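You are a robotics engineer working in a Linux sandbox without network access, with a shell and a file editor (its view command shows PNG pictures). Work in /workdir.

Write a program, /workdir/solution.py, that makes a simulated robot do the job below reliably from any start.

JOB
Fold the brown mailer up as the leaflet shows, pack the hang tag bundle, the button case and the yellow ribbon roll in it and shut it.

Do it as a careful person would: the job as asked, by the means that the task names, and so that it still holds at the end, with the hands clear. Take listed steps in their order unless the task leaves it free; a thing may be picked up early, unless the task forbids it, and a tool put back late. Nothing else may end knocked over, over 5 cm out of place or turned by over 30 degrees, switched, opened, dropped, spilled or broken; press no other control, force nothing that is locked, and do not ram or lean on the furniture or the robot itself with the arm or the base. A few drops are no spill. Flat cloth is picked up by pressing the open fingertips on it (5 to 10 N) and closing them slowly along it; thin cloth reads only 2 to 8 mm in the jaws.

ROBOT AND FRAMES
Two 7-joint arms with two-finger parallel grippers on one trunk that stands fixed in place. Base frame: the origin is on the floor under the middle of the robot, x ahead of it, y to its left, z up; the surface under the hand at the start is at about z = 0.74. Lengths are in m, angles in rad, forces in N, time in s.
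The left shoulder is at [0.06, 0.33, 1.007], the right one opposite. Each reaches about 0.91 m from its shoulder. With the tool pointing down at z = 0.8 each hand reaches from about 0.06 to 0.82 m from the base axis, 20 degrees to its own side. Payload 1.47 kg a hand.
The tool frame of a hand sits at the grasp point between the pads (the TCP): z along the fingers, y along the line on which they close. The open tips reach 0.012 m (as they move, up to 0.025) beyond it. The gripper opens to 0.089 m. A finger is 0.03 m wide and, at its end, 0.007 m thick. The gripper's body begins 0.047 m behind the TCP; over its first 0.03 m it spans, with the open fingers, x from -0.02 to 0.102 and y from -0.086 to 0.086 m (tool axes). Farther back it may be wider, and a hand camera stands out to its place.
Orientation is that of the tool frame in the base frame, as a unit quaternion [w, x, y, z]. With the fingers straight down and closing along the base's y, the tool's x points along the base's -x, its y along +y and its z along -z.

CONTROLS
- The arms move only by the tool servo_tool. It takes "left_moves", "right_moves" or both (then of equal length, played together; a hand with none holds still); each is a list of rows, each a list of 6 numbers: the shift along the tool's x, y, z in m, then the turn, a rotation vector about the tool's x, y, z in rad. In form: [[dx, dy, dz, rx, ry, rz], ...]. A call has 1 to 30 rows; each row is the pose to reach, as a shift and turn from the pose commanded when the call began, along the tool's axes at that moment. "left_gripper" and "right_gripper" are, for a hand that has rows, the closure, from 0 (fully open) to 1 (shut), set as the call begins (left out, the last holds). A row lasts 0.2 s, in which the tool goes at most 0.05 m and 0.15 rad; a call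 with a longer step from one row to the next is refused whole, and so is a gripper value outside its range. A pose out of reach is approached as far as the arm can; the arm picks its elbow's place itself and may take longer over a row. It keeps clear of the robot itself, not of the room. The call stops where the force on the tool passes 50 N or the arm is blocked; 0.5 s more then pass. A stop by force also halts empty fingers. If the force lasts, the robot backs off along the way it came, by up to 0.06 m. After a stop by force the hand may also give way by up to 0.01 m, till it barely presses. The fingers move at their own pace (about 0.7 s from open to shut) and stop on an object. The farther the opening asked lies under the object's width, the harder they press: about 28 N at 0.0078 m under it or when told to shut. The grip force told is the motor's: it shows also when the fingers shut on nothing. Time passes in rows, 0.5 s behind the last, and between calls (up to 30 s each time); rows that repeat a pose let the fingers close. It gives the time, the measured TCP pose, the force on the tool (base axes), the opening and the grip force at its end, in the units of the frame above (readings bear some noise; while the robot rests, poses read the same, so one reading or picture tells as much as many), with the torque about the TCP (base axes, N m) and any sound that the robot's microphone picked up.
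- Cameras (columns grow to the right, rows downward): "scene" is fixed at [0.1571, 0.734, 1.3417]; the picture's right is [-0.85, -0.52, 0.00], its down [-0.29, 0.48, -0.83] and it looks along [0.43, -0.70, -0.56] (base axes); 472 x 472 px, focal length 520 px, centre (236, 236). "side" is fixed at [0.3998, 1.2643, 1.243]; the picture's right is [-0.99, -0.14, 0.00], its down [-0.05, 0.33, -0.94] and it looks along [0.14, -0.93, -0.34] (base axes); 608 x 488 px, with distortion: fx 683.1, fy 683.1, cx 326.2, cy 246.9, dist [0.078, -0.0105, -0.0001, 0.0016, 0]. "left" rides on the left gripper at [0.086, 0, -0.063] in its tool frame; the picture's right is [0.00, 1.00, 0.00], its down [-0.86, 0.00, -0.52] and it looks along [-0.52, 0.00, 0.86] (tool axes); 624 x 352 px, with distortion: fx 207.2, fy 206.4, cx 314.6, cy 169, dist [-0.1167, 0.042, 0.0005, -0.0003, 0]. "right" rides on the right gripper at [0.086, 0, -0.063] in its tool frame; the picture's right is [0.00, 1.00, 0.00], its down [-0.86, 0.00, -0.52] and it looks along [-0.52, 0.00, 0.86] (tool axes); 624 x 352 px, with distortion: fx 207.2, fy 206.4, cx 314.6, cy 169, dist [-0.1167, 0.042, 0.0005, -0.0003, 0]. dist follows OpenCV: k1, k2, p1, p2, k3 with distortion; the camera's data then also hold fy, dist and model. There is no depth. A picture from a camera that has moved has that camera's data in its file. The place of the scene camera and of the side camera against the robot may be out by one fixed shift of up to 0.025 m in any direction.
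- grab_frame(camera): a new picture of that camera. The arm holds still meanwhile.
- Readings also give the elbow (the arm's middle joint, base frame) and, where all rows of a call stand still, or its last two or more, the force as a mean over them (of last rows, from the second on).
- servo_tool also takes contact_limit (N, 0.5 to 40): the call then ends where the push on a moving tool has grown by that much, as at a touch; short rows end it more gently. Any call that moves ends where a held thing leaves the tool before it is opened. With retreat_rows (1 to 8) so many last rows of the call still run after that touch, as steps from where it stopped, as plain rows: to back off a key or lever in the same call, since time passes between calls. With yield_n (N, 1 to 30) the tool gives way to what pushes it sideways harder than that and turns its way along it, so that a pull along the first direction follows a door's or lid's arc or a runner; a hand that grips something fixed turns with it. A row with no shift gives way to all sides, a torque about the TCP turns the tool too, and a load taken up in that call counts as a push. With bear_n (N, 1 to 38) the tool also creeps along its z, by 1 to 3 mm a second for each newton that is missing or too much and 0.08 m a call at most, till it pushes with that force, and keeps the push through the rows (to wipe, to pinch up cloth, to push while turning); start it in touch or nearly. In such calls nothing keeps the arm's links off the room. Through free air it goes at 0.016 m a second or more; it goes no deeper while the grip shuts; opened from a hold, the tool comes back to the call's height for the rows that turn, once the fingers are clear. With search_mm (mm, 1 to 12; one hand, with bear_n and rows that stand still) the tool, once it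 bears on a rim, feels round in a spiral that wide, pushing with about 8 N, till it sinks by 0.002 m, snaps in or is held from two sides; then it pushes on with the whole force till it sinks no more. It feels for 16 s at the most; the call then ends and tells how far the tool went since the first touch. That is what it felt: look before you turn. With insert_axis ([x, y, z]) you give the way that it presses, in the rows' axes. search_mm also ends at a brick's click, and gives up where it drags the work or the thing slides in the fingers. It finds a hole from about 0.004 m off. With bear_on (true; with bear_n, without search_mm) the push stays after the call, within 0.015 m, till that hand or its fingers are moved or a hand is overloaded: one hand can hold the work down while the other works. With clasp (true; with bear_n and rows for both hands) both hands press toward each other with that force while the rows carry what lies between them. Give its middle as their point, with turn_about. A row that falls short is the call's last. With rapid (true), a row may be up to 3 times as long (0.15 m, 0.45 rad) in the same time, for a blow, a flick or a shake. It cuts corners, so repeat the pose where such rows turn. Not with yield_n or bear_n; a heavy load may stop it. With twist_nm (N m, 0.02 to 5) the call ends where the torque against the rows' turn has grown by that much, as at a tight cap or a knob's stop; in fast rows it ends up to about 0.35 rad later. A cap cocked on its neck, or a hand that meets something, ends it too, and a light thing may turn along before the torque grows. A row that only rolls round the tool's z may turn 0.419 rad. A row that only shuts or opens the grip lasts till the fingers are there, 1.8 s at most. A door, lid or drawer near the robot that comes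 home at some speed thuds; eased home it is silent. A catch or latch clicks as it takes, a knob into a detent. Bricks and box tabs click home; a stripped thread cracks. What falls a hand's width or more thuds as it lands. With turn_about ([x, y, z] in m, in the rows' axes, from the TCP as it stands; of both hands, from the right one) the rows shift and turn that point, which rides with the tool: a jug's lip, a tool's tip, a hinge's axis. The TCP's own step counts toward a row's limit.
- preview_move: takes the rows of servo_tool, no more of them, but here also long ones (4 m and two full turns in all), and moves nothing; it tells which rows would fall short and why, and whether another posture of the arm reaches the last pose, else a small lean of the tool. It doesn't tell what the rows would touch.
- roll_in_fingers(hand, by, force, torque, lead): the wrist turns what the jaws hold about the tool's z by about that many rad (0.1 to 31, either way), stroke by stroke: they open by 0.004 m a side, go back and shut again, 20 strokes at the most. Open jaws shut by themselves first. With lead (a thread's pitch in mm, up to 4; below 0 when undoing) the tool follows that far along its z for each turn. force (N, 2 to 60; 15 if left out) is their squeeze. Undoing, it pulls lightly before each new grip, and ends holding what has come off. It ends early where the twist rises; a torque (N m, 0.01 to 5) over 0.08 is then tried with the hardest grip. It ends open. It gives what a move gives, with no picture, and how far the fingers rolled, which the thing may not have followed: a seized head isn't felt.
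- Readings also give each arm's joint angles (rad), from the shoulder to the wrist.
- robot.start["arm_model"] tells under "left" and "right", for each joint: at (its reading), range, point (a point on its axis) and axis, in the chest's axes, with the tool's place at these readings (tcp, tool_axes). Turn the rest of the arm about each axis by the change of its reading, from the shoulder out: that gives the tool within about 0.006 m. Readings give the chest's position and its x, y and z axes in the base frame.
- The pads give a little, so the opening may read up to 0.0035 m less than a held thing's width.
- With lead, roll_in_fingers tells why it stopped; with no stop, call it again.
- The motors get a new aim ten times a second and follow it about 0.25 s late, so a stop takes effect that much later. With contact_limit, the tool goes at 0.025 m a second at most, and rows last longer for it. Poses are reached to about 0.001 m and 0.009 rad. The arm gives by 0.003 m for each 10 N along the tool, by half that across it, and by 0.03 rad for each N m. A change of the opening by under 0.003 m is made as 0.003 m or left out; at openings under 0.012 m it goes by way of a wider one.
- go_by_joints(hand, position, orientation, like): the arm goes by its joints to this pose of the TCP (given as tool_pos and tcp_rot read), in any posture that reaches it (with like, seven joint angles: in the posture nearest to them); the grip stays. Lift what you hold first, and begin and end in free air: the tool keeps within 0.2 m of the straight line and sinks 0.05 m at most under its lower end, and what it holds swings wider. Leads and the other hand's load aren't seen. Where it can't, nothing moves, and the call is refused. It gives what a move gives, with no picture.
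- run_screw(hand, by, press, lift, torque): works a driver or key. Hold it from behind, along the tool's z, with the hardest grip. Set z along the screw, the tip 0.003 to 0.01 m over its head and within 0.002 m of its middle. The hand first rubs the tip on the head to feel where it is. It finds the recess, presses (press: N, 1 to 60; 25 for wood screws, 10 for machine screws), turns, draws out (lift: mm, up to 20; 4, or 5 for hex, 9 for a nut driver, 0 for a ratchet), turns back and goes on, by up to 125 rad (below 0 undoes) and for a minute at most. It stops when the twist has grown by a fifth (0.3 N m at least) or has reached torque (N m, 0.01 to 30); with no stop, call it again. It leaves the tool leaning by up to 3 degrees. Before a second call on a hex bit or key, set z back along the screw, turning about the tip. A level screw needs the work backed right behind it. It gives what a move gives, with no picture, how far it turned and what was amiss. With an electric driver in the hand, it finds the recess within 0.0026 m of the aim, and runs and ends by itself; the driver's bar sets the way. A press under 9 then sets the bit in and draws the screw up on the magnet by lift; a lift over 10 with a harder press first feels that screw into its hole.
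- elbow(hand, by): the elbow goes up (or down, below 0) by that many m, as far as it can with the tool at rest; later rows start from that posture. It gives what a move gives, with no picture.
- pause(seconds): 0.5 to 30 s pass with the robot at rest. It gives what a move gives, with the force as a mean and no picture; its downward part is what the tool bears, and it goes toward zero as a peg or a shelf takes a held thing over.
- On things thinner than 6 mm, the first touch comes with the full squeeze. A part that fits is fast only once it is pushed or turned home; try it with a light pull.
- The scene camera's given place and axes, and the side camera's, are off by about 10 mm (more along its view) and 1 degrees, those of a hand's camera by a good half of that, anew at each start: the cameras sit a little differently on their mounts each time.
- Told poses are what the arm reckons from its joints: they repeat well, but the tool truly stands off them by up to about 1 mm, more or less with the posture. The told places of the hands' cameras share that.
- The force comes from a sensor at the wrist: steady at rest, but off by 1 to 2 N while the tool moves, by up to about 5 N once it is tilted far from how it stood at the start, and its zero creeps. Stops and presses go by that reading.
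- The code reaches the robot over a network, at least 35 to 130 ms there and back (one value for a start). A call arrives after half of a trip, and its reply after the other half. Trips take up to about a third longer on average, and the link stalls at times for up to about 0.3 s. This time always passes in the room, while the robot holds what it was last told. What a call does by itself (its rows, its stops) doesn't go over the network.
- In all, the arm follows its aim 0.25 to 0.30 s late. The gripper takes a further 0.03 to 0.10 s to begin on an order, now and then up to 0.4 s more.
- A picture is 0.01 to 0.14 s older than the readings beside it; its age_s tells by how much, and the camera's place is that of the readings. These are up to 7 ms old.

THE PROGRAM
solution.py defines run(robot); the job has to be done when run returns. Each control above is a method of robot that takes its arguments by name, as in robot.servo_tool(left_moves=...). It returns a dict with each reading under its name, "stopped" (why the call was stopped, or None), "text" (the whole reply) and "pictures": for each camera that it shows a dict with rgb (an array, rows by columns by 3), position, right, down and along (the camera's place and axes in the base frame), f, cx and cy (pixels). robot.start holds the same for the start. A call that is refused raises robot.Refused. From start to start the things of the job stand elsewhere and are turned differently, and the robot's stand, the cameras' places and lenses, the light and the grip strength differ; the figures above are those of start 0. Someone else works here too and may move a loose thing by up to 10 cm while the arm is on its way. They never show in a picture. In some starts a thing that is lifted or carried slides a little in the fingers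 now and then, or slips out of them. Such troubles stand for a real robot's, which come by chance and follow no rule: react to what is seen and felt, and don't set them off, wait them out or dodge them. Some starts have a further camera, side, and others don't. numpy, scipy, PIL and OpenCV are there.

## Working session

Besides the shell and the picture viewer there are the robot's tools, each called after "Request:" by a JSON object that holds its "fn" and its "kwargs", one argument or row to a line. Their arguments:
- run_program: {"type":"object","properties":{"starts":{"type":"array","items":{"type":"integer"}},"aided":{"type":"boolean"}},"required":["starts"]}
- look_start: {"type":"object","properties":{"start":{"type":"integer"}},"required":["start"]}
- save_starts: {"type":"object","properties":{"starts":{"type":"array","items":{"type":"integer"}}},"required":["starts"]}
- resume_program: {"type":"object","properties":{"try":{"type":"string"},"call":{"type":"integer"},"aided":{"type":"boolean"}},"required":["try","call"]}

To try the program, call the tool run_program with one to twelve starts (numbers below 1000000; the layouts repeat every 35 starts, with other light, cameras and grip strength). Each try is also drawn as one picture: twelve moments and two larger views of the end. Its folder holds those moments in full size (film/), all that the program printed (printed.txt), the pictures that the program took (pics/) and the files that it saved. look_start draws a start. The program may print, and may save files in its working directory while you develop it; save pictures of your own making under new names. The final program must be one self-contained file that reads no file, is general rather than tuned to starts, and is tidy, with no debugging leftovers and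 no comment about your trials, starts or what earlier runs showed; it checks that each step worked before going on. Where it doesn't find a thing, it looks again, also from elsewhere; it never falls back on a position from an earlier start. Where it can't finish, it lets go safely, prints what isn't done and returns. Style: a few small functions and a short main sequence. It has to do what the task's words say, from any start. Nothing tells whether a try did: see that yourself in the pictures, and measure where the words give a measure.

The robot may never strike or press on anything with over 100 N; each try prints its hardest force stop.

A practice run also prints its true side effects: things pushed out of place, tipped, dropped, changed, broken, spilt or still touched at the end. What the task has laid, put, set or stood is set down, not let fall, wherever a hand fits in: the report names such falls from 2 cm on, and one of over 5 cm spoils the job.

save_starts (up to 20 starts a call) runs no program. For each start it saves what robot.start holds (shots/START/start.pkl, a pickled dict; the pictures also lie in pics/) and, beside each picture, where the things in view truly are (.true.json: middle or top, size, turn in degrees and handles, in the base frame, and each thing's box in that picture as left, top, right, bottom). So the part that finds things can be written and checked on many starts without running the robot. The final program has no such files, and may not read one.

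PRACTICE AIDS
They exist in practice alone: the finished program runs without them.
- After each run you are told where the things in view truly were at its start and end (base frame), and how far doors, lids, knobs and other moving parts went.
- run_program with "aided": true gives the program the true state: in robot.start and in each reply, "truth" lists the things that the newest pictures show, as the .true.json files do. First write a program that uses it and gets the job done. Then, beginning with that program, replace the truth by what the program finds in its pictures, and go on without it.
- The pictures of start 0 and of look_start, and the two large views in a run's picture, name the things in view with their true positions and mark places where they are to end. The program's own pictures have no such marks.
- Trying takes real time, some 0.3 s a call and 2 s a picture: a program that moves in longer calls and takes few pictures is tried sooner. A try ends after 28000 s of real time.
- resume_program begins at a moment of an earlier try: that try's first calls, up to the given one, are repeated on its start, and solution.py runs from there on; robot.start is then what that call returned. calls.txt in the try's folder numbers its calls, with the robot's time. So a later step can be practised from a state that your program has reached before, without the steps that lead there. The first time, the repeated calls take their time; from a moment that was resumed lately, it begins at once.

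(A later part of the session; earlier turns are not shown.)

Request:
{"fn": "run_program", "kwargs": {
  "starts": [33,2,9,17,24,30],
  "aided": true
}}

```text
start 33: the program ran to its end; ended at 1076 s after 487 calls; force stops 0; side effects: none; picture: runs/053_start33/film.png
truly, at the start (base frame, m): brown mailer middle [0.428, -0.004, 0.741], turned -92.0 degrees; hang tag bundle middle [0.49, -0.325, 0.748], turned -37.0 degrees; brown mailer inside top [0.432, -0.005, 0.743], turned -92.0 degrees; button case middle [0.498, 0.416, 0.748], turned 152.0 degrees; yellow ribbon roll middle [0.59, -0.217, 0.748], turned -40.0 degrees; brown mailer left wall top middle [0.434, 0.155, 0.741], turned to 0.0 degrees (shut 90.0, open 0.0); brown mailer left outer wall middle [0.433, 0.12, 0.741], turned to -0.0 degrees (shut 90.0, open 0.0); brown mailer left inner wall middle [0.435, 0.19, 0.741], turned to 0.0 degrees (shut 90.0, open 0.0); brown mailer left back ear middle [0.521, 0.108, 0.741], turned to 0.0 degrees (shut 90.0, open 0.0); brown mailer left front ear middle [0.343, 0.115, 0.741], turned to -0.0 degrees (shut 90.0, open 0.0); brown mailer right inner wall middle [0.42, -0.198, 0.741], turned to 0.0 degrees (shut 90.0, open 0.0); brown mailer right wall top middle [0.421, -0.164, 0.741], turned to 0.0 degrees (shut 90.0, open 0.0); brown mailer back wall middle [0.518, -0.008, 0.741], turned to -0.0 degrees (shut 90.0, open 0.0); brown mailer right outer wall middle [0.423, -0.129, 0.741], turned to -0.0 degrees (shut 90.0, open 0.0); brown mailer front wall middle [0.337, -0.001, 0.741], turned to 0.0 degrees (shut 90.0, open 0.0); brown mailer left lid wing middle [0.612, 0.094, 0.741], turned to 0.0 degrees (shut 90.0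, open 0.0)
truly, at the end (base frame, m): brown mailer middle [0.514, 0.032, 0.741], turned -88.0 degrees; hang tag bundle middle [0.508, 0.032, 0.767], turned -178.0 degrees; brown mailer inside top [0.518, 0.032, 0.743], turned -88.0 degrees; button case middle [0.513, 0.032, 0.751], turned 3.0 degrees; yellow ribbon roll middle [0.513, 0.032, 0.784], turned 51.0 degrees; brown mailer left wall top middle [0.511, 0.122, 0.805], turned to 88.2 degrees (shut 90.0, open 0.0); brown mailer right wall top middle [0.517, -0.058, 0.805], turned to 87.2 degrees (shut 90.0, open 0.0); brown mailer left lid wing middle [0.506, 0.114, 0.803], turned to 88.5 degrees (shut 90.0, open 0.0); brown mailer right lid wing middle [0.512, -0.051, 0.803], turned to 88.5 degrees (shut 90.0, open 0.0); brown mailer lid middle [0.518, 0.032, 0.825], turned to 68.3 degrees (shut 90.0, open 0.0); brown mailer tuck flap middle [0.441, 0.029, 0.829], turned to 53.3 degrees (shut 90.0, open 0.0); brown mailer left outer wall middle [0.51, 0.125, 0.773], turned to 89.6 degrees (shut 90.0, open 0.0); brown mailer right outer wall middle [0.517, -0.062, 0.773], turned to 89.6 degrees (shut 90.0, open 0.0); brown mailer left inner wall middle [0.511, 0.118, 0.774], turned to 91.1 degrees (shut 90.0, open 0.0); brown mailer right inner wall middle [0.517, -0.055, 0.774], turned to 92.1 degrees (shut 90.0, open 0.0); brown mailer left back ear middle [0.543, 0.123, 0.771], turned to 89.5 degrees (shut 90.0, open 0.0)
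truly, parts that move: brown mailer left wall top turns from 90 (shut) to 0 (open) degrees: 0 at the start, -0.4 to 99.4 on the way, 88.2 at the end; brown mailer left outer wall turns from 90 (shut) to 0 (open) degrees: -0 at the start, -0.1 to 90.4 on the way, 89.6 at the end; brown mailer left inner wall turns from 90 (shut) to 0 (open) degrees: 0 at the start, 0 to 110.3 on the way, 91.1 at the end; brown mailer left back ear turns from 90 (shut) to 0 (open) degrees: 0 at the start, -1.2 to 149.7 on the way, 89.5 at the end; brown mailer left front ear turns from 90 (shut) to 0 (open) degrees: -0 at the start, -19.8 to 146.7 on the way, 89.5 at the end; brown mailer right inner wall turns from 90 (shut) to 0 (open) degrees: 0 at the start, 0 to 108.5 on the way, 92.1 at the end; brown mailer right wall top turns from 90 (shut) to 0 (open) degrees: 0 at the start, -0.6 to 98.5 on the way, 87.2 at the end; brown mailer back wall turns from 90 (shut) to 0 (open) degrees: -0 at the start, -0.6 to 91.5 on the way, 91.2 at the end
  survey (426,-5,268) err[-1.6 -1.3]-0.1 
  edge 314.2774902335856 [ -6.5  -4.  -12.    0.1   0.6  -0.1] [ 4.4  0.8 -5.4 -0.   0.1  0.1] but[492.6 410.9]152 han[ 487.  -323.1]143 yel[ 588.3 -216.7]169
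  #45 TROUBLE the yellow ribbon roll is not where it was
  #52 TROUBLE the yellow ribbon roll is not where it was
  look (426,-6,268) o0.98 err[-1.7 -1.7]-0.1 
  look (387,50,-65) o0.98 err[-0.8 -0.7]-0.0 
  look (392,51,-65) o0.98 err[-0.9 -1. ]0.3 F48/50
  look (393,46,-70) o0.98 err[-1.2 -0.6]0.2 B43/43
  look (395,47,-70) o0.98 err[-1.2 -0.4]0.0 eRF0/-8 eLF1/-8 F85/85
  look (395,46,-70) o0.96 err[-0.7 -1. ]-0.0 lid9/10 B80/80
  look (489,24,-90) o0.95 err[-1.1 -1.6]0.2 
  look (492,25,-89) o0.96 err[-1.2 -1.3]0.1 eRB92/87 eRF87/88
  look (495,25,-90) o0.96 err[-1.4 -1. ]0.0 eLB91/88 eLF89/86
  look (499,26,-89) o0.93 err[-0.9 -1.5]-0.1 Rt90/87 Ro92/90 Ri90/92
  look (498,27,-89) o0.95 err[-1.  -1.4]-0.3 lid2/-2
  look (497,27,-89) o0.94 err[-1.8 -1.1]-0.4 Lt91/88 Lo91/90 Li90/91
  #304 TROUBLE the button case is not where it was
  look (497,27,-89) o0.94 err[-1.7 -1.3]-0.4 
  look (497,27,-89) o0.93 err[-2.1 -1.2]-0.4 
  look (497,27,-89) o0.82 err[-2.3 -1.1]-0.4 
  look (498,27,-89) o0.89 err[-1.5 -1.4]-0.3 lid3/-1
  look (498,27,-89) o0.89 err[-1.2 -1.3]-0.4 
  look (498,29,-89) o0.89 err[-1.1 -2. ]-0.0 tuck63/67 lid5/1
  look (498,29,-88) o0.93 err[-1.7 -2. ]-0.1 wR86/88 wL85/88 lid39/40
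  look (513,30,-88) o0.92 err[-1.5 -2. ]0.2 tuck55/53 lid68/68
  #485 TROUBLE not folded far enough: lid, tuck flap
Gave up: not folded far enough: lid, tuck flap. Not done: shut the lid.

start 2: the program ran to its end; ended at 954 s after 407 calls; force stops 0; side effects: none; picture: runs/053_start2/film.png
truly, at the start (base frame, m): brown mailer middle [0.513, 0.078, 0.741], turned -83.0 degrees; hang tag bundle middle [0.548, -0.255, 0.748], turned -27.0 degrees; brown mailer inside top [0.517, 0.079, 0.743], turned -83.0 degrees; button case middle [0.53, 0.43, 0.748], turned -118.0 degrees; yellow ribbon roll middle [0.661, -0.155, 0.748], turned -120.0 degrees; brown mailer left front ear middle [0.409, 0.182, 0.741], turned to -0.0 degrees (shut 90.0, open 0.0); brown mailer left outer wall middle [0.497, 0.202, 0.741], turned to -0.0 degrees (shut 90.0, open 0.0); brown mailer left wall top middle [0.492, 0.237, 0.741], turned to 0.0 degrees (shut 90.0, open 0.0); brown mailer left inner wall middle [0.488, 0.271, 0.741], turned to 0.0 degrees (shut 90.0, open 0.0); brown mailer front wall middle [0.423, 0.067, 0.741], turned to -0.0 degrees (shut 90.0, open 0.0); brown mailer right front ear middle [0.439, -0.048, 0.741], turned to -0.0 degrees (shut 90.0, open 0.0); brown mailer right inner wall middle [0.538, -0.114, 0.741], turned to 0.0 degrees (shut 90.0, open 0.0); brown mailer right wall top middle [0.533, -0.08, 0.741], turned to 0.0 degrees (shut 90.0, open 0.0); brown mailer left back ear middle [0.586, 0.205, 0.741], turned to 0.0 degrees (shut 90.0, open 0.0); brown mailer right outer wall middle [0.529, -0.046, 0.741], turned to -0.0 degrees (shut 90.0, open 0.0); brown mailer back wall middle [0.603, 0.09, 0.741], turned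 to -0.0 degrees (shut 90.0, open 0.0)
truly, at the end (base frame, m): brown mailer middle [0.528, 0.034, 0.741], turned -87.0 degrees; hang tag bundle middle [0.521, 0.037, 0.767], turned -178.0 degrees; brown mailer inside top [0.532, 0.034, 0.743], turned -87.0 degrees; button case middle [0.535, 0.034, 0.751], turned -177.0 degrees; yellow ribbon roll middle [0.528, 0.036, 0.784], turned -38.0 degrees; brown mailer left wall top middle [0.523, 0.124, 0.805], turned to 89.9 degrees (shut 90.0, open 0.0); brown mailer right wall top middle [0.532, -0.056, 0.805], turned to 86.8 degrees (shut 90.0, open 0.0); brown mailer left lid wing middle [0.519, 0.116, 0.803], turned to 88.5 degrees (shut 90.0, open 0.0); brown mailer right lid wing middle [0.527, -0.049, 0.802], turned to 88.5 degrees (shut 90.0, open 0.0); brown mailer lid middle [0.531, 0.034, 0.824], turned to 68.7 degrees (shut 90.0, open 0.0); brown mailer tuck flap middle [0.455, 0.031, 0.828], turned to 53.6 degrees (shut 90.0, open 0.0); brown mailer left outer wall middle [0.523, 0.128, 0.773], turned to 89.6 degrees (shut 90.0, open 0.0); brown mailer left inner wall middle [0.524, 0.12, 0.774], turned to 89.5 degrees (shut 90.0, open 0.0); brown mailer right outer wall middle [0.532, -0.059, 0.773], turned to 89.6 degrees (shut 90.0, open 0.0); brown mailer right inner wall middle [0.532, -0.052, 0.774], turned to 92.6 degrees (shut 90.0, open 0.0); brown mailer left back ear middle [0.555, 0.126, 0.771], turned to 89.5 degrees (shut 90.0, open 0.0)
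truly, parts that move: brown mailer left front ear turns from 90 (shut) to 0 (open) degrees: -0 at the start, -13.1 to 149.5 on the way, 89.5 at the end; brown mailer left outer wall turns from 90 (shut) to 0 (open) degrees: -0 at the start, -0.1 to 90.4 on the way, 89.6 at the end; brown mailer left wall top turns from 90 (shut) to 0 (open) degrees: 0 at the start, -0.4 to 99.5 on the way, 89.9 at the end; brown mailer left inner wall turns from 90 (shut) to 0 (open) degrees: 0 at the start, 0 to 107.5 on the way, 89.5 at the end; brown mailer front wall turns from 90 (shut) to 0 (open) degrees: -0 at the start, -0 to 141.2 on the way, 91.2 at the end; brown mailer right front ear turns from 90 (shut) to 0 (open) degrees: -0 at the start, -13.1 to 149.9 on the way, 89.5 at the end; brown mailer right inner wall turns from 90 (shut) to 0 (open) degrees: 0 at the start, 0 to 109.1 on the way, 92.6 at the end; brown mailer right wall top turns from 90 (shut) to 0 (open) degrees: 0 at the start, -0.5 to 98.1 on the way, 86.8 at the end
  survey (513,78,278) err[0.2 0.3]0.2 
  edge 416.750574043982 [-1.4 -6.2 12.3 -0.  -0.4 -0.4] [-0.4  2.  10.1 -0.5 -0.3 -0.3] but[525.3 424. ]63 han[ 548.1 -254.7]153 yel[ 660.9 -154.7]0
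  look (513,79,278) o0.99 err[-0.3  0.6]0.2 
  look (486,49,-65) o0.99 err[0.5 0.6]0.0 
  look (491,50,-65) o0.99 err[-0.3  0.3]0.3 F48/50
  look (492,44,-71) o0.99 err[0.4 0.3]-0.0 
  look (497,45,-71) o0.99 err[0.5 0.7]0.4 F83/84
  look (497,44,-71) o0.95 err[0.7 0.2]-0.3 lid10/9 B80/80
  look (502,26,-90) o0.96 err[ 0.1 -0.3]0.2 
  look (506,26,-89) o0.97 err[0.2 0.3]0.2 eRB91/86 eRF89/88
  look (510,26,-90) o0.97 err[-0.3 -0. ]0.1 eLB89/86 eLF88/88
  look (512,28,-89) o0.93 err[ 0.9 -0.4]0.1 Rt89/87 Ro91/90 Ri90/92 eRB85/90
  look (512,28,-89) o0.96 err[-0.4 -0. ]0.0 lid1/-2
  look (513,29,-89) o0.95 err[0.6 0.5]-0.1 Lt90/90 Lo86/90 Li90/89 eLB85/90
  look (513,28,-89) o0.92 err[0.9 0.5]0.1 
  look (513,28,-89) o0.82 err[0.9 0.3]-0.0 
  look (513,28,-89) o0.89 err[0.8 0.2]-0.0 
  look (513,28,-89) o0.89 err[0.8 0.3]0.0 
  look (512,34,-89) o0.91 err[ 0.6 -0.2]0.3 tuck64/67 lid4/1
  look (514,33,-87) o0.94 err[-0.4 -0.2]-0.1 wL81/87 wR83/87 lid36/36
  look (528,34,-87) o0.93 err[-0.4  0.2]0.1 lid68/69 tuck54/54
  #405 TROUBLE not folded far enough: lid, tuck flap
Gave up: not folded far enough: lid, tuck flap. Not done: shut the lid.

start 9: the program ran to its end; ended at 300 s after 139 calls; force stops 1, the hardest at 50 N; side effects: none; picture: runs/053_start9/film.png
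truly, at the start (base frame, m): brown mailer middle [0.616, 0.011, 0.741], turned 58.0 degrees; hang tag bundle middle [0.725, -0.167, 0.748], turned 32.0 degrees; brown mailer inside top [0.613, 0.013, 0.743], turned 58.0 degrees; button case middle [0.68, 0.364, 0.748], turned -70.0 degrees; yellow ribbon roll middle [0.631, -0.266, 0.748], turned 176.0 degrees; brown mailer tuck flap middle [0.391, 0.15, 0.741], turned to -0.0 degrees (shut 90.0, open 0.0); brown mailer lid middle [0.463, 0.105, 0.741], turned to -0.0 degrees (shut 90.0, open 0.0); brown mailer right lid wing middle [0.518, 0.195, 0.741], turned to 0.0 degrees (shut 90.0, open 0.0); brown mailer back wall middle [0.539, 0.059, 0.741], turned to -0.0 degrees (shut 90.0, open 0.0); brown mailer left lid wing middle [0.408, 0.016, 0.741], turned to 0.0 degrees (shut 90.0, open 0.0); brown mailer left inner wall middle [0.514, -0.154, 0.741], turned to 0.0 degrees (shut 90.0, open 0.0); brown mailer left wall top middle [0.532, -0.125, 0.741], turned to 0.0 degrees (shut 90.0, open 0.0); brown mailer right back ear middle [0.601, 0.157, 0.741], turned to 0.0 degrees (shut 90.0, open 0.0); brown mailer left back ear middle [0.479, -0.041, 0.741], turned to 0.0 degrees (shut 90.0, open 0.0); brown mailer left outer wall middle [0.551, -0.095, 0.741], turned to -0.0 degrees (shut 90.0, open 0.0); brown mailer left front ear middle [0.631, -0.135, 0.741], turned to -0.0 degrees (shut 90.0, open 0.0)
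truly, at the end (base frame, m): brown mailer middle [0.482, 0.051, 0.742], turned -75.0 degrees; hang tag bundle middle [0.65, -0.387, 0.748], turned 32.0 degrees; brown mailer inside top [0.486, 0.053, 0.743], turned -75.0 degrees; button case middle [0.505, 0.443, 0.748], turned -70.0 degrees; yellow ribbon roll middle [0.505, -0.391, 0.748], turned 175.0 degrees; brown mailer left lid wing middle [0.601, 0.193, 0.818], turned to -0.1 degrees (shut 90.0, open 0.0); brown mailer tuck flap middle [0.692, 0.109, 0.873], turned to 1.4 degrees (shut 90.0, open 0.0); brown mailer right front ear middle [0.446, -0.079, 0.77], turned to -0.7 degrees (shut 90.0, open 0.0); brown mailer lid middle [0.629, 0.092, 0.818], turned to -0.1 degrees (shut 90.0, open 0.0); brown mailer right lid wing middle [0.657, -0.01, 0.819], turned to 0.2 degrees (shut 90.0, open 0.0); brown mailer left back ear middle [0.531, 0.185, 0.761], turned to 0.0 degrees (shut 90.0, open 0.0); brown mailer left front ear middle [0.384, 0.145, 0.77], turned to -0.7 degrees (shut 90.0, open 0.0); brown mailer front wall middle [0.415, 0.033, 0.771], turned to 70.6 degrees (shut 90.0, open 0.0); brown mailer right back ear middle [0.592, -0.039, 0.761], turned to 0.2 degrees (shut 90.0, open 0.0); brown mailer right outer wall middle [0.515, -0.069, 0.741], turned to -0.0 degrees (shut 90.0, open 0.0); brown mailer right wall top middle [0.524, -0.103, 0.742], turned to 0.1 degrees (shut 90.0, open 0.0)
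truly, parts that move: brown mailer tuck flap turns from 90 (shut) to 0 (open) degrees: -0 at the start, -0 to 1.5 on the way, 1.4 at the end; brown mailer lid turns from 90 (shut) to 0 (open) degrees: -0 at the start, -0.1 to 11.2 on the way, -0.1 at the end; brown mailer right lid wing turns from 90 (shut) to 0 (open) degrees: 0 at the start, 0 to 0.2 on the way, 0.2 at the end; brown mailer back wall turns from 90 (shut) to 0 (open) degrees: -0 at the start, -0.6 to 90.8 on the way, 39.5 at the end; brown mailer left lid wing turns from 90 (shut) to 0 (open) degrees: 0 at the start, -0.1 to 0 on the way, -0.1 at the end; brown mailer left inner wall turns from 90 (shut) to 0 (open) degrees: 0 at the start, 0 to 0 on the way, -0 at the end; brown mailer left wall top turns from 90 (shut) to 0 (open) degrees: 0 at the start, 0 to 0 on the way, -0 at the end; brown mailer right back ear turns from 90 (shut) to 0 (open) degrees: 0 at the start, 0 to 0.2 on the way, 0.2 at the end
  survey (615,12,58) err[-1.   0.7]-0.1 
  edge 364.6700401071826 [ 0.4 -4.5  0.2  0.1  0.4  0.3] [ 2.8  6.9 10.9  0.4 -0.2 -0.6] but[672.5 361.1]110 han[ 720.9 -168.6]31 yel[ 627.9 -265.5]1
  look (615,11,58) o0.98 err[-1.3  0.3]-0.0 
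  look (488,-28,-15) o0.98 err[-1.1  1. ]-0.2 
  look (437,49,-66) o0.98 err[-0.9  0.8]-0.2 
  look (442,50,-67) o0.98 err[-1.3  0.6]0.1 F46/49
  look (442,44,-71) o0.98 err[-1.5  0.3]0.0 
  #129 TROUBLE a move was cut short: stopped in row 8 (left hand): the force on the tool passed its limit at 50 N (the readings are from after the stop); the commanded pose is now the measured one
  look (481,52,-75) o0.98 err[-1.1  1.3]-0.4 F70/71
Gave up: a move was cut short: stopped in row 8 (left hand): the force on the tool passed its limit at 50 N (the readings are from after the stop); the commanded pose is now the measured one. Not done: stand the front wall up; stand the back wall up; fold the right ears in; fold the left ears in; roll the right wall in; bend the lid back; roll the left wall in; pack the things; fold the tuck flap; fold the wings in; shut the lid.

start 17: the program ran to its end; ended at 951 s after 409 calls; force stops 0; side effects: none; picture: runs/053_start17/film.png
truly, at the start (base frame, m): brown mailer middle [0.447, 0.245, 0.741], turned -128.0 degrees; hang tag bundle middle [0.425, -0.044, 0.748], turned -29.0 degrees; brown mailer inside top [0.451, 0.242, 0.743], turned -128.0 degrees; button case middle [0.562, 0.52, 0.748], turned 62.0 degrees; yellow ribbon roll middle [0.433, -0.17, 0.748], turned -86.0 degrees; brown mailer left front ear middle [0.448, 0.391, 0.741], turned to -0.0 degrees (shut 90.0, open 0.0); brown mailer left wall top middle [0.545, 0.372, 0.741], turned to 0.0 degrees (shut 90.0, open 0.0); brown mailer left inner wall middle [0.566, 0.399, 0.741], turned to 0.0 degrees (shut 90.0, open 0.0); brown mailer left outer wall middle [0.524, 0.344, 0.741], turned to -0.0 degrees (shut 90.0, open 0.0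); brown mailer right lid wing middle [0.526, 0.052, 0.741], turned to 0.0 degrees (shut 90.0, open 0.0); brown mailer right back ear middle [0.447, 0.098, 0.741], turned to 0.0 degrees (shut 90.0, open 0.0); brown mailer front wall middle [0.376, 0.3, 0.741], turned to 0.0 degrees (shut 90.0, open 0.0); brown mailer right inner wall middle [0.329, 0.091, 0.741], turned to 0.0 degrees (shut 90.0, open 0.0); brown mailer right wall top middle [0.35, 0.118, 0.741], turned to 0.0 degrees (shut 90.0, open 0.0); brown mailer right outer wall middle [0.371, 0.146, 0.741], turned to -0.0 degrees (shut 90.0, open 0.0); brown mailer lid middle [0.59, 0.135, 0.741], turned to -0.0 degrees (shut 90.0, open 0.0)
truly, at the end (base frame, m): brown mailer middle [0.516, 0.034, 0.741], turned -88.0 degrees; hang tag bundle middle [0.519, 0.035, 0.767], turned 4.0 degrees; brown mailer inside top [0.52, 0.034, 0.743], turned -88.0 degrees; button case middle [0.521, 0.035, 0.751], turned 4.0 degrees; yellow ribbon roll middle [0.516, 0.036, 0.784], turned -1.0 degrees; brown mailer right wall top middle [0.52, -0.056, 0.805], turned to 80.8 degrees (shut 90.0, open 0.0); brown mailer left wall top middle [0.512, 0.124, 0.805], turned to 85.5 degrees (shut 90.0, open 0.0); brown mailer right lid wing middle [0.515, -0.049, 0.803], turned to 88.5 degrees (shut 90.0, open 0.0); brown mailer left lid wing middle [0.508, 0.116, 0.803], turned to 88.5 degrees (shut 90.0, open 0.0); brown mailer lid middle [0.52, 0.034, 0.824], turned to 68.5 degrees (shut 90.0, open 0.0); brown mailer tuck flap middle [0.443, 0.031, 0.829], turned to 53.1 degrees (shut 90.0, open 0.0); brown mailer right inner wall middle [0.52, -0.052, 0.775], turned to 98.4 degrees (shut 90.0, open 0.0); brown mailer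 right outer wall middle [0.52, -0.059, 0.773], turned to 89.6 degrees (shut 90.0, open 0.0); brown mailer left outer wall middle [0.512, 0.128, 0.773], turned to 89.6 degrees (shut 90.0, open 0.0); brown mailer left inner wall middle [0.513, 0.12, 0.774], turned to 93.9 degrees (shut 90.0, open 0.0); brown mailer right front ear middle [0.488, -0.057, 0.771], turned to 89.5 degrees (shut 90.0, open 0.0)
truly, parts that move: brown mailer left front ear turns from 90 (shut) to 0 (open) degrees: -0 at the start, -3.3 to 145.7 on the way, 89.5 at the end; brown mailer left wall top turns from 90 (shut) to 0 (open) degrees: 0 at the start, -0.5 to 99.5 on the way, 85.5 at the end; brown mailer left inner wall turns from 90 (shut) to 0 (open) degrees: 0 at the start, 0 to 108.2 on the way, 93.9 at the end; brown mailer left outer wall turns from 90 (shut) to 0 (open) degrees: -0 at the start, -0.1 to 90.4 on the way, 89.6 at the end; brown mailer right lid wing turns from 90 (shut) to 0 (open) degrees: 0 at the start, -0.3 to 92.6 on the way, 88.5 at the end; brown mailer right back ear turns from 90 (shut) to 0 (open) degrees: 0 at the start, -3.8 to 147.4 on the way, 89.5 at the end; brown mailer front wall turns from 90 (shut) to 0 (open) degrees: 0 at the start, 0 to 136.2 on the way, 91.2 at the end; brown mailer right inner wall turns from 90 (shut) to 0 (open) degrees: 0 at the start, -0.1 to 109.6 on the way, 98.4 at the end
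  survey (448,244,233) err[ 0.9 -0.6]0.0 
  edge 266.27663084178255 [ 3.8 -0.3  4.9  0.1  0.4  0.2] [-3.9 -2.1  1.4  0.1 -0.4  0.5] but[557.5 514.6]62 han[420.7 -41.2]151 yel[ 434.1 -159.5]179
  look (448,244,233) o0.98 err[ 0.8 -0.7]-0.0 
  look (340,48,-66) o0.98 err[ 1.3 -0.8]0.3 
  look (344,48,-66) o0.98 err[ 0.4 -0.8]0.3 F50/51
  look (343,39,-71) o0.98 err[ 0.8 -0.9]0.5 B42/42
  look (355,41,-72) o0.98 err[ 0.7 -0.1]-0.1 
  look (355,41,-72) o0.93 err[ 0.9 -0.1]0.1 lid10/9 B79/80
  look (491,25,-90) o0.96 err[ 0.7 -0.5]0.2 
  look (494,25,-90) o0.97 err[ 0.8 -0.2]0.4 eRB89/87 eRF93/86
  look (496,25,-90) o0.95 err[ 0.2 -0.2]0.1 eLF86/86 eLB88/88
  look (499,24,-89) o0.93 err[ 0.2 -0.9]-0.4 Rt91/81 Ri90/98 Ro90/90 eRF85/90
  look (500,24,-89) o0.95 err[ 0.5 -0.6]-0.1 lid1/-2
  look (500,25,-89) o0.94 err[ 0.6 -0.3]-0.1 Lt91/85 Lo90/90 Li90/94
  look (500,24,-89) o0.91 err[ 0.6 -0.6]-0.1 
  look (500,25,-89) o0.81 err[ 0.6 -0.4]-0.0 
  look (500,25,-89) o0.88 err[ 0.8 -0.4]-0.1 
  look (500,25,-89) o0.88 err[ 0.5 -0.3]-0.1 
  look (500,33,-89) o0.90 err[ 1.  -1.1]0.0 tuck62/66 lid4/1
  look (503,34,-88) o0.93 err[ 0.8 -0.5]-0.0 wL81/87 wR81/87 lid35/36
  look (517,34,-87) o0.92 err[ 0.7 -0.2]0.2 tuck54/53 lid68/68
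  #407 TROUBLE not folded far enough: lid, tuck flap
Gave up: not folded far enough: lid, tuck flap. Not done: shut the lid.

start 24: the program ran to its end; ended at 828 s after 386 calls; force stops 0; side effects: none; picture: runs/053_start24/film.png
truly, at the start (base frame, m): brown mailer middle [0.471, 0.033, 0.741], turned -63.0 degrees; hang tag bundle middle [0.392, -0.304, 0.748], turned 55.0 degrees; brown mailer inside top [0.474, 0.035, 0.743], turned -63.0 degrees; button case middle [0.433, 0.349, 0.748], turned -38.0 degrees; yellow ribbon roll middle [0.621, -0.221, 0.748], turned 151.0 degrees; brown mailer left back ear middle [0.498, 0.177, 0.741], turned to 0.0 degrees (shut 90.0, open 0.0); brown mailer left lid wing middle [0.584, 0.208, 0.741], turned to 0.0 degrees (shut 90.0, open 0.0); brown mailer left wall top middle [0.399, 0.176, 0.741], turned to 0.0 degrees (shut 90.0, open 0.0); brown mailer left outer wall middle [0.414, 0.144, 0.741], turned to -0.0 degrees (shut 90.0, open 0.0); brown mailer left inner wall middle [0.383, 0.206, 0.741], turned to 0.0 degrees (shut 90.0, open 0.0); brown mailer back wall middle [0.552, 0.074, 0.741], turned to -0.0 degrees (shut 90.0, open 0.0); brown mailer lid middle [0.631, 0.114, 0.741], turned to -0.0 degrees (shut 90.0, open 0.0); brown mailer right front ear middle [0.444, -0.111, 0.741], turned to -0.0 degrees (shut 90.0, open 0.0); brown mailer left front ear middle [0.339, 0.096, 0.741], turned to -0.0 degrees (shut 90.0, open 0.0); brown mailer right inner wall middle [0.558, -0.14, 0.741], turned to 0.0 degrees (shut 90.0, open 0.0); brown mailer right wall top middle [0.543, -0.11, 0.741], turned to 0.0 degrees (shut 90.0, open 0.0)
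truly, at the end (base frame, m): brown mailer middle [0.502, 0.03, 0.741], turned -91.0 degrees; hang tag bundle middle [0.458, -0.125, 0.748], turned 164.0 degrees; brown mailer inside top [0.506, 0.029, 0.743], turned -91.0 degrees; button case middle [0.505, 0.028, 0.751], turned 179.0 degrees; yellow ribbon roll middle [0.374, -0.391, 0.748], turned 150.0 degrees; brown mailer tuck flap middle [0.566, 0.028, 0.947], turned to 0.6 degrees (shut 90.0, open 0.0); brown mailer right lid wing middle [0.562, -0.077, 0.863], turned to -0.0 degrees (shut 90.0, open 0.0); brown mailer left lid wing middle [0.566, 0.134, 0.863], turned to 0.5 degrees (shut 90.0, open 0.0); brown mailer lid middle [0.564, 0.028, 0.862], turned to -1.0 degrees (shut 90.0, open 0.0); brown mailer right wall top middle [0.5, -0.061, 0.805], turned to 84.4 degrees (shut 90.0, open 0.0); brown mailer left wall top middle [0.504, 0.12, 0.805], turned to 89.9 degrees (shut 90.0, open 0.0); brown mailer right outer wall middle [0.5, -0.064, 0.773], turned to 89.6 degrees (shut 90.0, open 0.0); brown mailer right inner wall middle [0.501, -0.057, 0.774], turned to 94.9 degrees (shut 90.0, open 0.0); brown mailer left outer wall middle [0.504, 0.123, 0.773], turned to 89.6 degrees (shut 90.0, open 0.0); brown mailer right back ear middle [0.534, -0.061, 0.772], turned to 89.5 degrees (shut 90.0, open 0.0); brown mailer left inner wall middle [0.504, 0.116, 0.774], turned to 89.4 degrees (shut 90.0, open 0.0)
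truly, parts that move: brown mailer left back ear turns from 90 (shut) to 0 (open) degrees: 0 at the start, -1.2 to 146.7 on the way, 89.5 at the end; brown mailer left lid wing turns from 90 (shut) to 0 (open) degrees: 0 at the start, 0 to 0.7 on the way, 0.5 at the end; brown mailer left wall top turns from 90 (shut) to 0 (open) degrees: 0 at the start, -0.4 to 99.4 on the way, 89.9 at the end; brown mailer left outer wall turns from 90 (shut) to 0 (open) degrees: -0 at the start, -0.3 to 90.4 on the way, 89.6 at the end; brown mailer left inner wall turns from 90 (shut) to 0 (open) degrees: 0 at the start, 0 to 107.5 on the way, 89.4 at the end; brown mailer back wall turns from 90 (shut) to 0 (open) degrees: -0 at the start, -0.5 to 91.2 on the way, 89.3 at the end; brown mailer lid turns from 90 (shut) to 0 (open) degrees: -0 at the start, -12.1 to 20 on the way, -1 at the end; brown mailer right front ear turns from 90 (shut) to 0 (open) degrees: -0 at the start, -1.2 to 146 on the way, 89.5 at the end
  survey (470,33,297) err[-1.   0.4]0.2 
  edge 264.60889394966995 [  2.2  -2.3 -10.9   0.3   0.6  -0.1] [ 3.7  2.4  9.8 -0.7  0.1 -0.9] but[428.7 346.1]142 han[ 389.  -307.2]55 yel[ 620.3 -218. ]1
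  look (470,33,297) o0.98 err[-0.8  0.4]0.2 
  look (337,49,-65) o0.98 err[-0.8 -0.1]0.3 
  look (342,50,-65) o0.98 err[-0.3 -0. ]0.2 F49/50
  look (337,42,-69) o0.98 err[-1.4 -0.9]0.7 B42/41
  look (352,46,-71) o0.98 err[-1.2 -0.4]0.4 
  look (352,45,-71) o0.94 err[-1.3 -0.6]0.4 lid11/9 B78/80
  look (489,25,-90) o0.97 err[-0.9 -0.4]0.2 
  look (491,25,-89) o0.97 err[-0.7 -0.5]0.2 eRF88/86 eRB87/86
  look (495,24,-90) o0.96 err[-0.5 -0.9]-0.0 eLF91/88 eLB87/86
  look (499,23,-90) o0.92 err[-0.9 -0.5]-0.2 Rt90/85 Ro90/90 Ri90/95 eRF85/90
  look (499,24,-90) o0.94 err[-1.2 -0.2]0.1 lid0/-1
  look (499,24,-90) o0.94 err[-1.2  0.1]-0.1 Lt90/90 Lo92/90 Li90/89
  look (499,24,-90) o0.91 err[-1.4 -0.1]-0.3 
  #333 TROUBLE the hang tag bundle is not in the fingers
  look (498,24,-90) o0.92 err[-1.5  0.2]-0.3 
  #367 TROUBLE something is in the way of the hang tag bundle
  look (501,29,-91) o0.92 err[-1.  -0.8]-0.2 
  #376 TROUBLE the hang tag bundle did not get into the mailer
  look (501,29,-91) o0.90 err[-1.  -0.7]-0.2 
Gave up: the hang tag bundle did not get into the mailer. Not done: pack the things; fold the tuck flap; fold the wings in; shut the lid.

start 30: the program ran to its end; ended at 905 s after 477 calls; force stops 0; side effects: none; picture: runs/053_start30/film.png
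truly, at the start (base frame, m): brown mailer middle [0.563, -0.113, 0.741], turned -69.0 degrees; hang tag bundle middle [0.45, -0.359, 0.748], turned -114.0 degrees; brown mailer inside top [0.567, -0.111, 0.743], turned -69.0 degrees; button case middle [0.568, 0.331, 0.748], turned -13.0 degrees; yellow ribbon roll middle [0.595, -0.448, 0.748], turned 97.0 degrees; brown mailer right front ear middle [0.52, -0.253, 0.741], turned to -0.0 degrees (shut 90.0, open 0.0); brown mailer right inner wall middle [0.631, -0.294, 0.741], turned to 0.0 degrees (shut 90.0, open 0.0); brown mailer right wall top middle [0.619, -0.262, 0.741], turned to 0.0 degrees (shut 90.0, open 0.0); brown mailer left inner wall middle [0.495, 0.069, 0.741], turned to 0.0 degrees (shut 90.0, open 0.0); brown mailer right outer wall middle [0.607, -0.23, 0.741], turned to -0.0 degrees (shut 90.0, open 0.0); brown mailer left front ear middle [0.439, -0.035, 0.741], turned to -0.0 degrees (shut 90.0, open 0.0); brown mailer left wall top middle [0.507, 0.037, 0.741], turned to 0.0 degrees (shut 90.0, open 0.0); brown mailer front wall middle [0.478, -0.145, 0.741], turned to 0.0 degrees (shut 90.0, open 0.0); brown mailer left outer wall middle [0.519, 0.004, 0.741], turned to -0.0 degrees (shut 90.0, open 0.0); brown mailer left back ear middle [0.605, 0.027, 0.741], turned to 0.0 degrees (shut 90.0, open 0.0); brown mailer right back ear middle [0.687, -0.19, 0.741], turned to 0.0 degrees (shut 90.0, open 0.0)
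truly, at the end (base frame, m): brown mailer middle [0.5, 0.013, 0.741], turned -89.0 degrees; hang tag bundle middle [0.462, -0.395, 0.748], turned -115.0 degrees; brown mailer inside top [0.504, 0.013, 0.743], turned -89.0 degrees; button case middle [0.503, 0.441, 0.748], turned -13.0 degrees; yellow ribbon roll middle [0.595, -0.448, 0.748], turned 97.0 degrees; brown mailer tuck flap middle [0.56, 0.014, 0.947], turned to 1.2 degrees (shut 90.0, open 0.0); brown mailer left lid wing middle [0.558, 0.119, 0.863], turned to 0.0 degrees (shut 90.0, open 0.0); brown mailer right lid wing middle [0.562, -0.091, 0.863], turned to -0.6 degrees (shut 90.0, open 0.0); brown mailer lid middle [0.56, 0.014, 0.862], turned to 0.4 degrees (shut 90.0, open 0.0); brown mailer left wall top middle [0.498, 0.103, 0.805], turned to 80.7 degrees (shut 90.0, open 0.0); brown mailer right wall top middle [0.502, -0.078, 0.805], turned to 87.1 degrees (shut 90.0, open 0.0); brown mailer left inner wall middle [0.498, 0.099, 0.775], turned to 98.6 degrees (shut 90.0, open 0.0); brown mailer right outer wall middle [0.502, -0.081, 0.773], turned to 89.6 degrees (shut 90.0, open 0.0); brown mailer left outer wall middle [0.498, 0.106, 0.773], turned to 89.6 degrees (shut 90.0, open 0.0); brown mailer right inner wall middle [0.502, -0.074, 0.774], turned to 92.3 degrees (shut 90.0, open 0.0); brown mailer left back ear middle [0.531, 0.103, 0.772], turned to 89.5 degrees (shut 90.0, open 0.0)
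truly, parts that move: brown mailer right front ear turns from 90 (shut) to 0 (open) degrees: -0 at the start, -13.5 to 148.4 on the way, 89.5 at the end; brown mailer right inner wall turns from 90 (shut) to 0 (open) degrees: 0 at the start, 0 to 109.5 on the way, 92.3 at the end; brown mailer right wall top turns from 90 (shut) to 0 (open) degrees: 0 at the start, -0.5 to 98.5 on the way, 87.1 at the end; brown mailer left inner wall turns from 90 (shut) to 0 (open) degrees: 0 at the start, 0 to 108.8 on the way, 98.6 at the end; brown mailer right outer wall turns from 90 (shut) to 0 (open) degrees: -0 at the start, -0 to 90.4 on the way, 89.6 at the end; brown mailer left front ear turns from 90 (shut) to 0 (open) degrees: -0 at the start, -13.5 to 146.6 on the way, 89.5 at the end; brown mailer left wall top turns from 90 (shut) to 0 (open) degrees: 0 at the start, -0.5 to 99.3 on the way, 80.7 at the end; brown mailer front wall turns from 90 (shut) to 0 (open) degrees: 0 at the start, 0 to 141.4 on the way, 89.8 at the end
  survey (563,-111,291) err[0.  2.4]0.1 
  edge 364.1868991742646 [-1.6  6.9 -9.  -0.2  0.   0. ] [ 0.2 -4.9  4.   0.   0.6 -0.1] but[561.3 331.2]167 han[ 450.3 -351.8]65 yel[ 588.2 -441.2]157
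  #30 TROUBLE the button case is not where it was
  #48 TROUBLE the button case is not where it was
  #66 TROUBLE the button case is not where it was
  #80 TROUBLE the button case is not where it was
  #98 TROUBLE the button case is not where it was
  #116 TROUBLE the button case is not where it was
  #134 TROUBLE the button case is not where it was
  #149 TROUBLE the button case is not where it was
  look (563,-111,291) o0.98 err[-0.   2.3]0.1 
  look (435,51,-65) o0.98 err[-0.2  2.2]0.3 
  look (439,52,-65) o0.98 err[0.3 2.1]-0.1 F46/49
  look (440,47,-69) o0.99 err[-0.1  2.3]0.1 
  look (445,48,-69) o0.98 err[-0.2  1.8]0.2 F82/84
  look (445,48,-69) o0.96 err[-0.1  1.6]0.6 lid11/9 B79/80
  look (490,27,-90) o0.96 err[0.3 1.6]0.1 
  look (494,27,-89) o0.97 err[-0.1  1.9]0.2 eRB89/86 eRF85/88
  look (496,27,-90) o0.96 err[0.3 2. ]0.1 eLB91/88 eLF87/86
  look (500,28,-88) o0.92 err[-0.1  1.8]0.5 Rt90/87 Ro90/90 Ri90/92
  look (500,27,-89) o0.96 err[-0.3  1.3]-0.1 lid1/-2
  look (500,14,-89) o0.95 err[0.  0.9]0.2 Lt89/81 Li90/99
  #407 TROUBLE the button case is not where it was
  look (501,14,-89) o0.94 err[1.1 0.8]-0.1 
  #459 TROUBLE the button case is not where it was
  look (501,14,-89) o0.94 err[0.5 0.8]-0.1 
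  #467 TROUBLE the button case did not get into the mailer
  look (501,14,-89) o0.94 err[0.7 0.8]-0.1 
Gave up: the button case did not get into the mailer. Not done: pack the things; fold the tuck flap; fold the wings in; shut the lid.
```

```bash
cd /workdir; ls runs | tail -7; for s in 33 2 17; do sed -n '/== 13/,$p' runs/053_start$s/log.txt | cut -c1-220; done; sed -n '/== 11/,/== 13/p' runs/053_start2/log.txt | cut -c1-220
```

```text
052_start6
053_start17
053_start2
053_start24
053_start30
053_start33
053_start9
== 13 shut the lid after call 472 clock 1029.5 real 1687
#474 shut:1130 r[  4  -8 189]F[-0.5  0.1 -0.6]w42 m[0 0]y-0t0 B91 F90
#476 shut:1133 r[  4 -33  83]F[ 0.5 -0.2  1.2]w43 m[-1 13]y-0t0 F90 eLF90 lid70 tuck82
#477 shut:1134 r[  5 -35 145]F[ 0.9 -0.6 -1. ]w60 m[ 0 14]y-0t0 F90 eLF90 lid55 tuck67
#478 shut:1135 r[ 14 -32 135]F[-0.8  0.4 -0.1]w0 m[ 0 14]y-0t0 B91 F90 lid55 tuck67
#480 shut:1136 r[ 14 -40  69]F[ 2.4 -2.8 11.5]w0 m[ 0 14]y-0t0 F91 lid87 tuck42
  look (513,30,-88) o0.92 err[-1.5 -2. ]0.2 tuck55/53 lid68/68
  #485 TROUBLE not folded far enough: lid, tuck flap
#486 let_go:245 m[0 0]y0t0 
end real 1738
== 13 shut the lid after call 391 clock 905.4 real 1504
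#393 shut:1130 r[  5  -3 193]F[-0.3 -0.6 -0.1]w43 m[0 0]y-0t0 B91 F90
#395 shut:1133 r[  5 -34  83]F[-1.4  0.1  1.3]w43 m[ 0 13]y-0t0 F90 lid70 tuck81
#396 shut:1134 r[  5 -35 145]F[-0.3 -0.5 -0.6]w59 m[ 0 14]y-0t0 F90 lid56
#397 shut:1135 r[ 15 -31 135]F[-0.3 -0.5 -0.3]w0 m[ 0 14]y-0t0 B91 F90 lid56
#399 shut:1136 r[ 14 -41  68]F[ 2.3 -4.1 11.1]w0 m[ 0 14]y-0t0 F91 lid87 tuck42
  look (528,34,-87) o0.93 err[-0.4  0.2]0.1 lid68/69 tuck54/54
  #405 TROUBLE not folded far enough: lid, tuck flap
#406 let_go:245 m[0 0]y0t0 
end real 1569
== 13 shut the lid after call 394 clock 901.8 real 1513
#396 shut:1130 r[  5  -3 194]F[ 0.1 -0.1  0.3]w42 m[0 0]y-0t0 B91 F90
#398 shut:1133 r[  4 -34  84]F[-0.5  0.6  2.3]w43 m[ 1 14]y-0t0 F90 eLF90 lid70 tuck81
#399 shut:1134 r[  5 -35 145]F[ 0.5 -0.1 -0.1]w60 m[ 1 14]y1t0 F90 eLF90 lid55 tuck66
#400 shut:1135 r[ 15 -32 135]F[ 0.3 -0.4  0.4]w0 m[ 1 14]y1t0 B91 F90 lid55 tuck66
#402 shut:1136 r[ 14 -40  69]F[ 3.  -2.7 11.8]w0 m[ 1 14]y-0t0 F91 eLF90 lid87 tuck42
  look (517,34,-87) o0.92 err[ 0.7 -0.2]0.2 tuck54/53 lid68/68
  #407 TROUBLE not folded far enough: lid, tuck flap
#408 let_go:245 m[0 0]y0t0 
end real 1575
== 11 fold the tuck flap after call 343 clock 781.7 real 1299
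#344 fold_tuck:1088 l[-85 -59 106]F[0.4 1.  1.2]w26 r[138  92 239]F[-0.3  0.1 -0.4]w50 m[0 0]y-0t0 B89 F90
#345 fold_tuck:1089 l[-51 -60  33]F[0.7 0.7 0.7]w26 r[ 54  86 208]F[-0.4  0.1 -0.7]w50 m[-8  1]y2t0 B89 F90
#346 pinch_card:811 l[-52 -59  34]F[0.6 1.4 0.9]w3 r[ 52  86 208]F[-0.6 -0.7 -0.7]w3 m[-6 -1]y-0t1 B89 F89 lid-8
#349 fold_tuck:1091 l[-52 -59  33]F[1.5 1.8 0.5]w3 r[ 52  30 165]F[-1.  -0.7 -1.1]w3 m[-6 -1]y-0t1 F89 lid2 tuck114
#350 fold_tuck:1092 l[-52 -59  33]F[0.1 0.7 0.6]w3 r[ 52  28 189]F[ 0.1 -0.  -1.4]w3 m[-6 -1]y-0t1 B90 F89 tuck72
#351 fold_tuck:1093 l[-52 -59  33]F[0.8 0.8 0.6]w24 r[ 51  28 189]F[-0.5  0.  -0.7]w24 m[-6 -1]y-0t0 B90 F89 tuck67
#352 fold_tuck:1094 l[-90 -59 115]F[0.4 0.8 1. ]w24 r[155  -7 200]F[-0.7 -0.1 -0.5]w24 m[-6 -1]y-0t0 F89 tuck67
#353 fold_tuck:1095 l[-150  -59  145]F[0.8 1.5 1. ]w24 r[154  -7 200]F[-0.7  0.1 -0.7]w24 m[-6 -1]y-0t0 tuck67
   swing left [-0.4  0.   0.7  1.6 -0.   1.5  1.9] 816.3
   swing right [ 0.4  0.1  0.   1.6 -0.   1.5  2. ] 819.9
   swing left [-0.4  0.   0.7  1.6 -0.   1.5  1.9] 824.9
  look (512,34,-89) o0.91 err[ 0.6 -0.2]0.3 tuck64/67 lid4/1
== 12 fold the wings in after call 361 clock 824.9 real 1366
   swing left [ 2.1 -1.4 -1.2  1.5 -0.7  1.6 -0.9] 832.4
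   swing right [ 2.2 -1.3 -1.4  1.5 -0.6  1.4 -0.9] 836.5
#364 fold_wings:1112 l[-209   86  236]F[0.6 0.8 0.6]w50 r[209  86 236]F[-0.3  0.1 -0.6]w50 m[0 0]y0t0 
#365 fold_wings:1113 l[-102   69  131]F[0.6 1.3 0.8]w50 r[103  69 131]F[-0.2  0.2 -0.5]w50 m[0 0]y0t0 
#366 pinch_card:811 l[-101   69  129]F[0.8 1.2 0.8]w3 r[102  69 129]F[-0.4  0.1 -0.6]w3 m[ 0 -3]y0t2 lid-6
#368 fold_wings:1115 l[-82  37 131]F[-8.3  0.6  4.1]w4 r[ 83  38 131]F[6.9 2.  2.6]w4 m[ 1 -2]y1t0 wL91 wR92
#369 fold_wings:1117 l[-82  11 115]F[-3.4  1.4  8. ]w3 r[ 82  11 115]F[ 4.1 -0.8  4.1]w3 m[1 1]y1t0 wL92 wR93
#370 release_wing:1099 l[-81  11 115]F[-1.2  2.3  6.8]w3 r[ 81  10 112]F[ 0.4  0.5 -0.4]w16 m[1 1]y1t0 wL92 wR88
#371 release_wing:1100 l[-81  10 115]F[-0.8  1.5  7.2]w3 r[ 83 -49 127]F[-0.6 -0.3 -0.6]w16 m[2 1]y1t0 wL92 lid26 wR83
#372 release_wing:1101 l[-81  10 115]F[-0.4  1.9  6.5]w3 r[201 -20 219]F[-0.3 -0.3 -0.5]w16 m[2 1]y1t0 B91 F90 wL92 lid26 wR83
   swing right [ 0.5  0.1  0.   1.5 -0.   1.5  2. ] 864.9
#376 fold_wings:1119 l[-81  10 115]F[-0.5  1.4  6.8]w3 r[ 15   2 197]F[-0.4 -0.1 -0.3]w0 m[2 1]y1t0 B91 F90 wL92 lid26 wR83
#377 fold_wings:1120 l[-81  10 115]F[0.3 2.4 6.2]w3 r[ 15   2 167]F[ 0.5 -1.   1.6]w0 m[2 1]y1t0 B91 F90 wL92 lid26 wR83
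#378 release_wing:1099 l[-81  11 116]F[-0.2  1.4  0.6]w16 r[ 15   2 167]F[-0.2 -0.1  2.4]w0 m[2 1]y2t0 B91 F90 wL84 lid26 wR83
#379 release_wing:1100 l[-82 -49 127]F[0.4 1.  0.2]w16 r[ 15   2 167]F[-0.7 -0.2  2.8]w0 m[2 1]y2t0 F90 wL82 lid26 wR83
#380 release_wing:1101 l[-200  -19  220]F[0.  1.4 1.6]w16 r[ 15   2 167]F[-0.6 -0.5  3.5]w0 m[2 1]y2t0 B91 F90 wL82 lid26 wR83
   swing left [ 0.5  0.  -0.2  1.7 -0.   1.5  1.9] 886.1
#385 fold_wings:1122 r[ 15 -32 139]F[ 0.4 -1.8  3.2]w0 m[2 3]y2t0 B91 F90 wL88 lid48 wR88
#386 fold_wings:1123 r[ 15   5 168]F[-0.3 -0.3 -0.7]w0 m[1 3]y2t0 B91 F90 wL87 lid36 wR87
  look (514,33,-87) o0.94 err[-0.4 -0.2]-0.1 wL81/87 wR83/87 lid36/36
== 13 shut the lid after call 391 clock 905.4 real 1504
```

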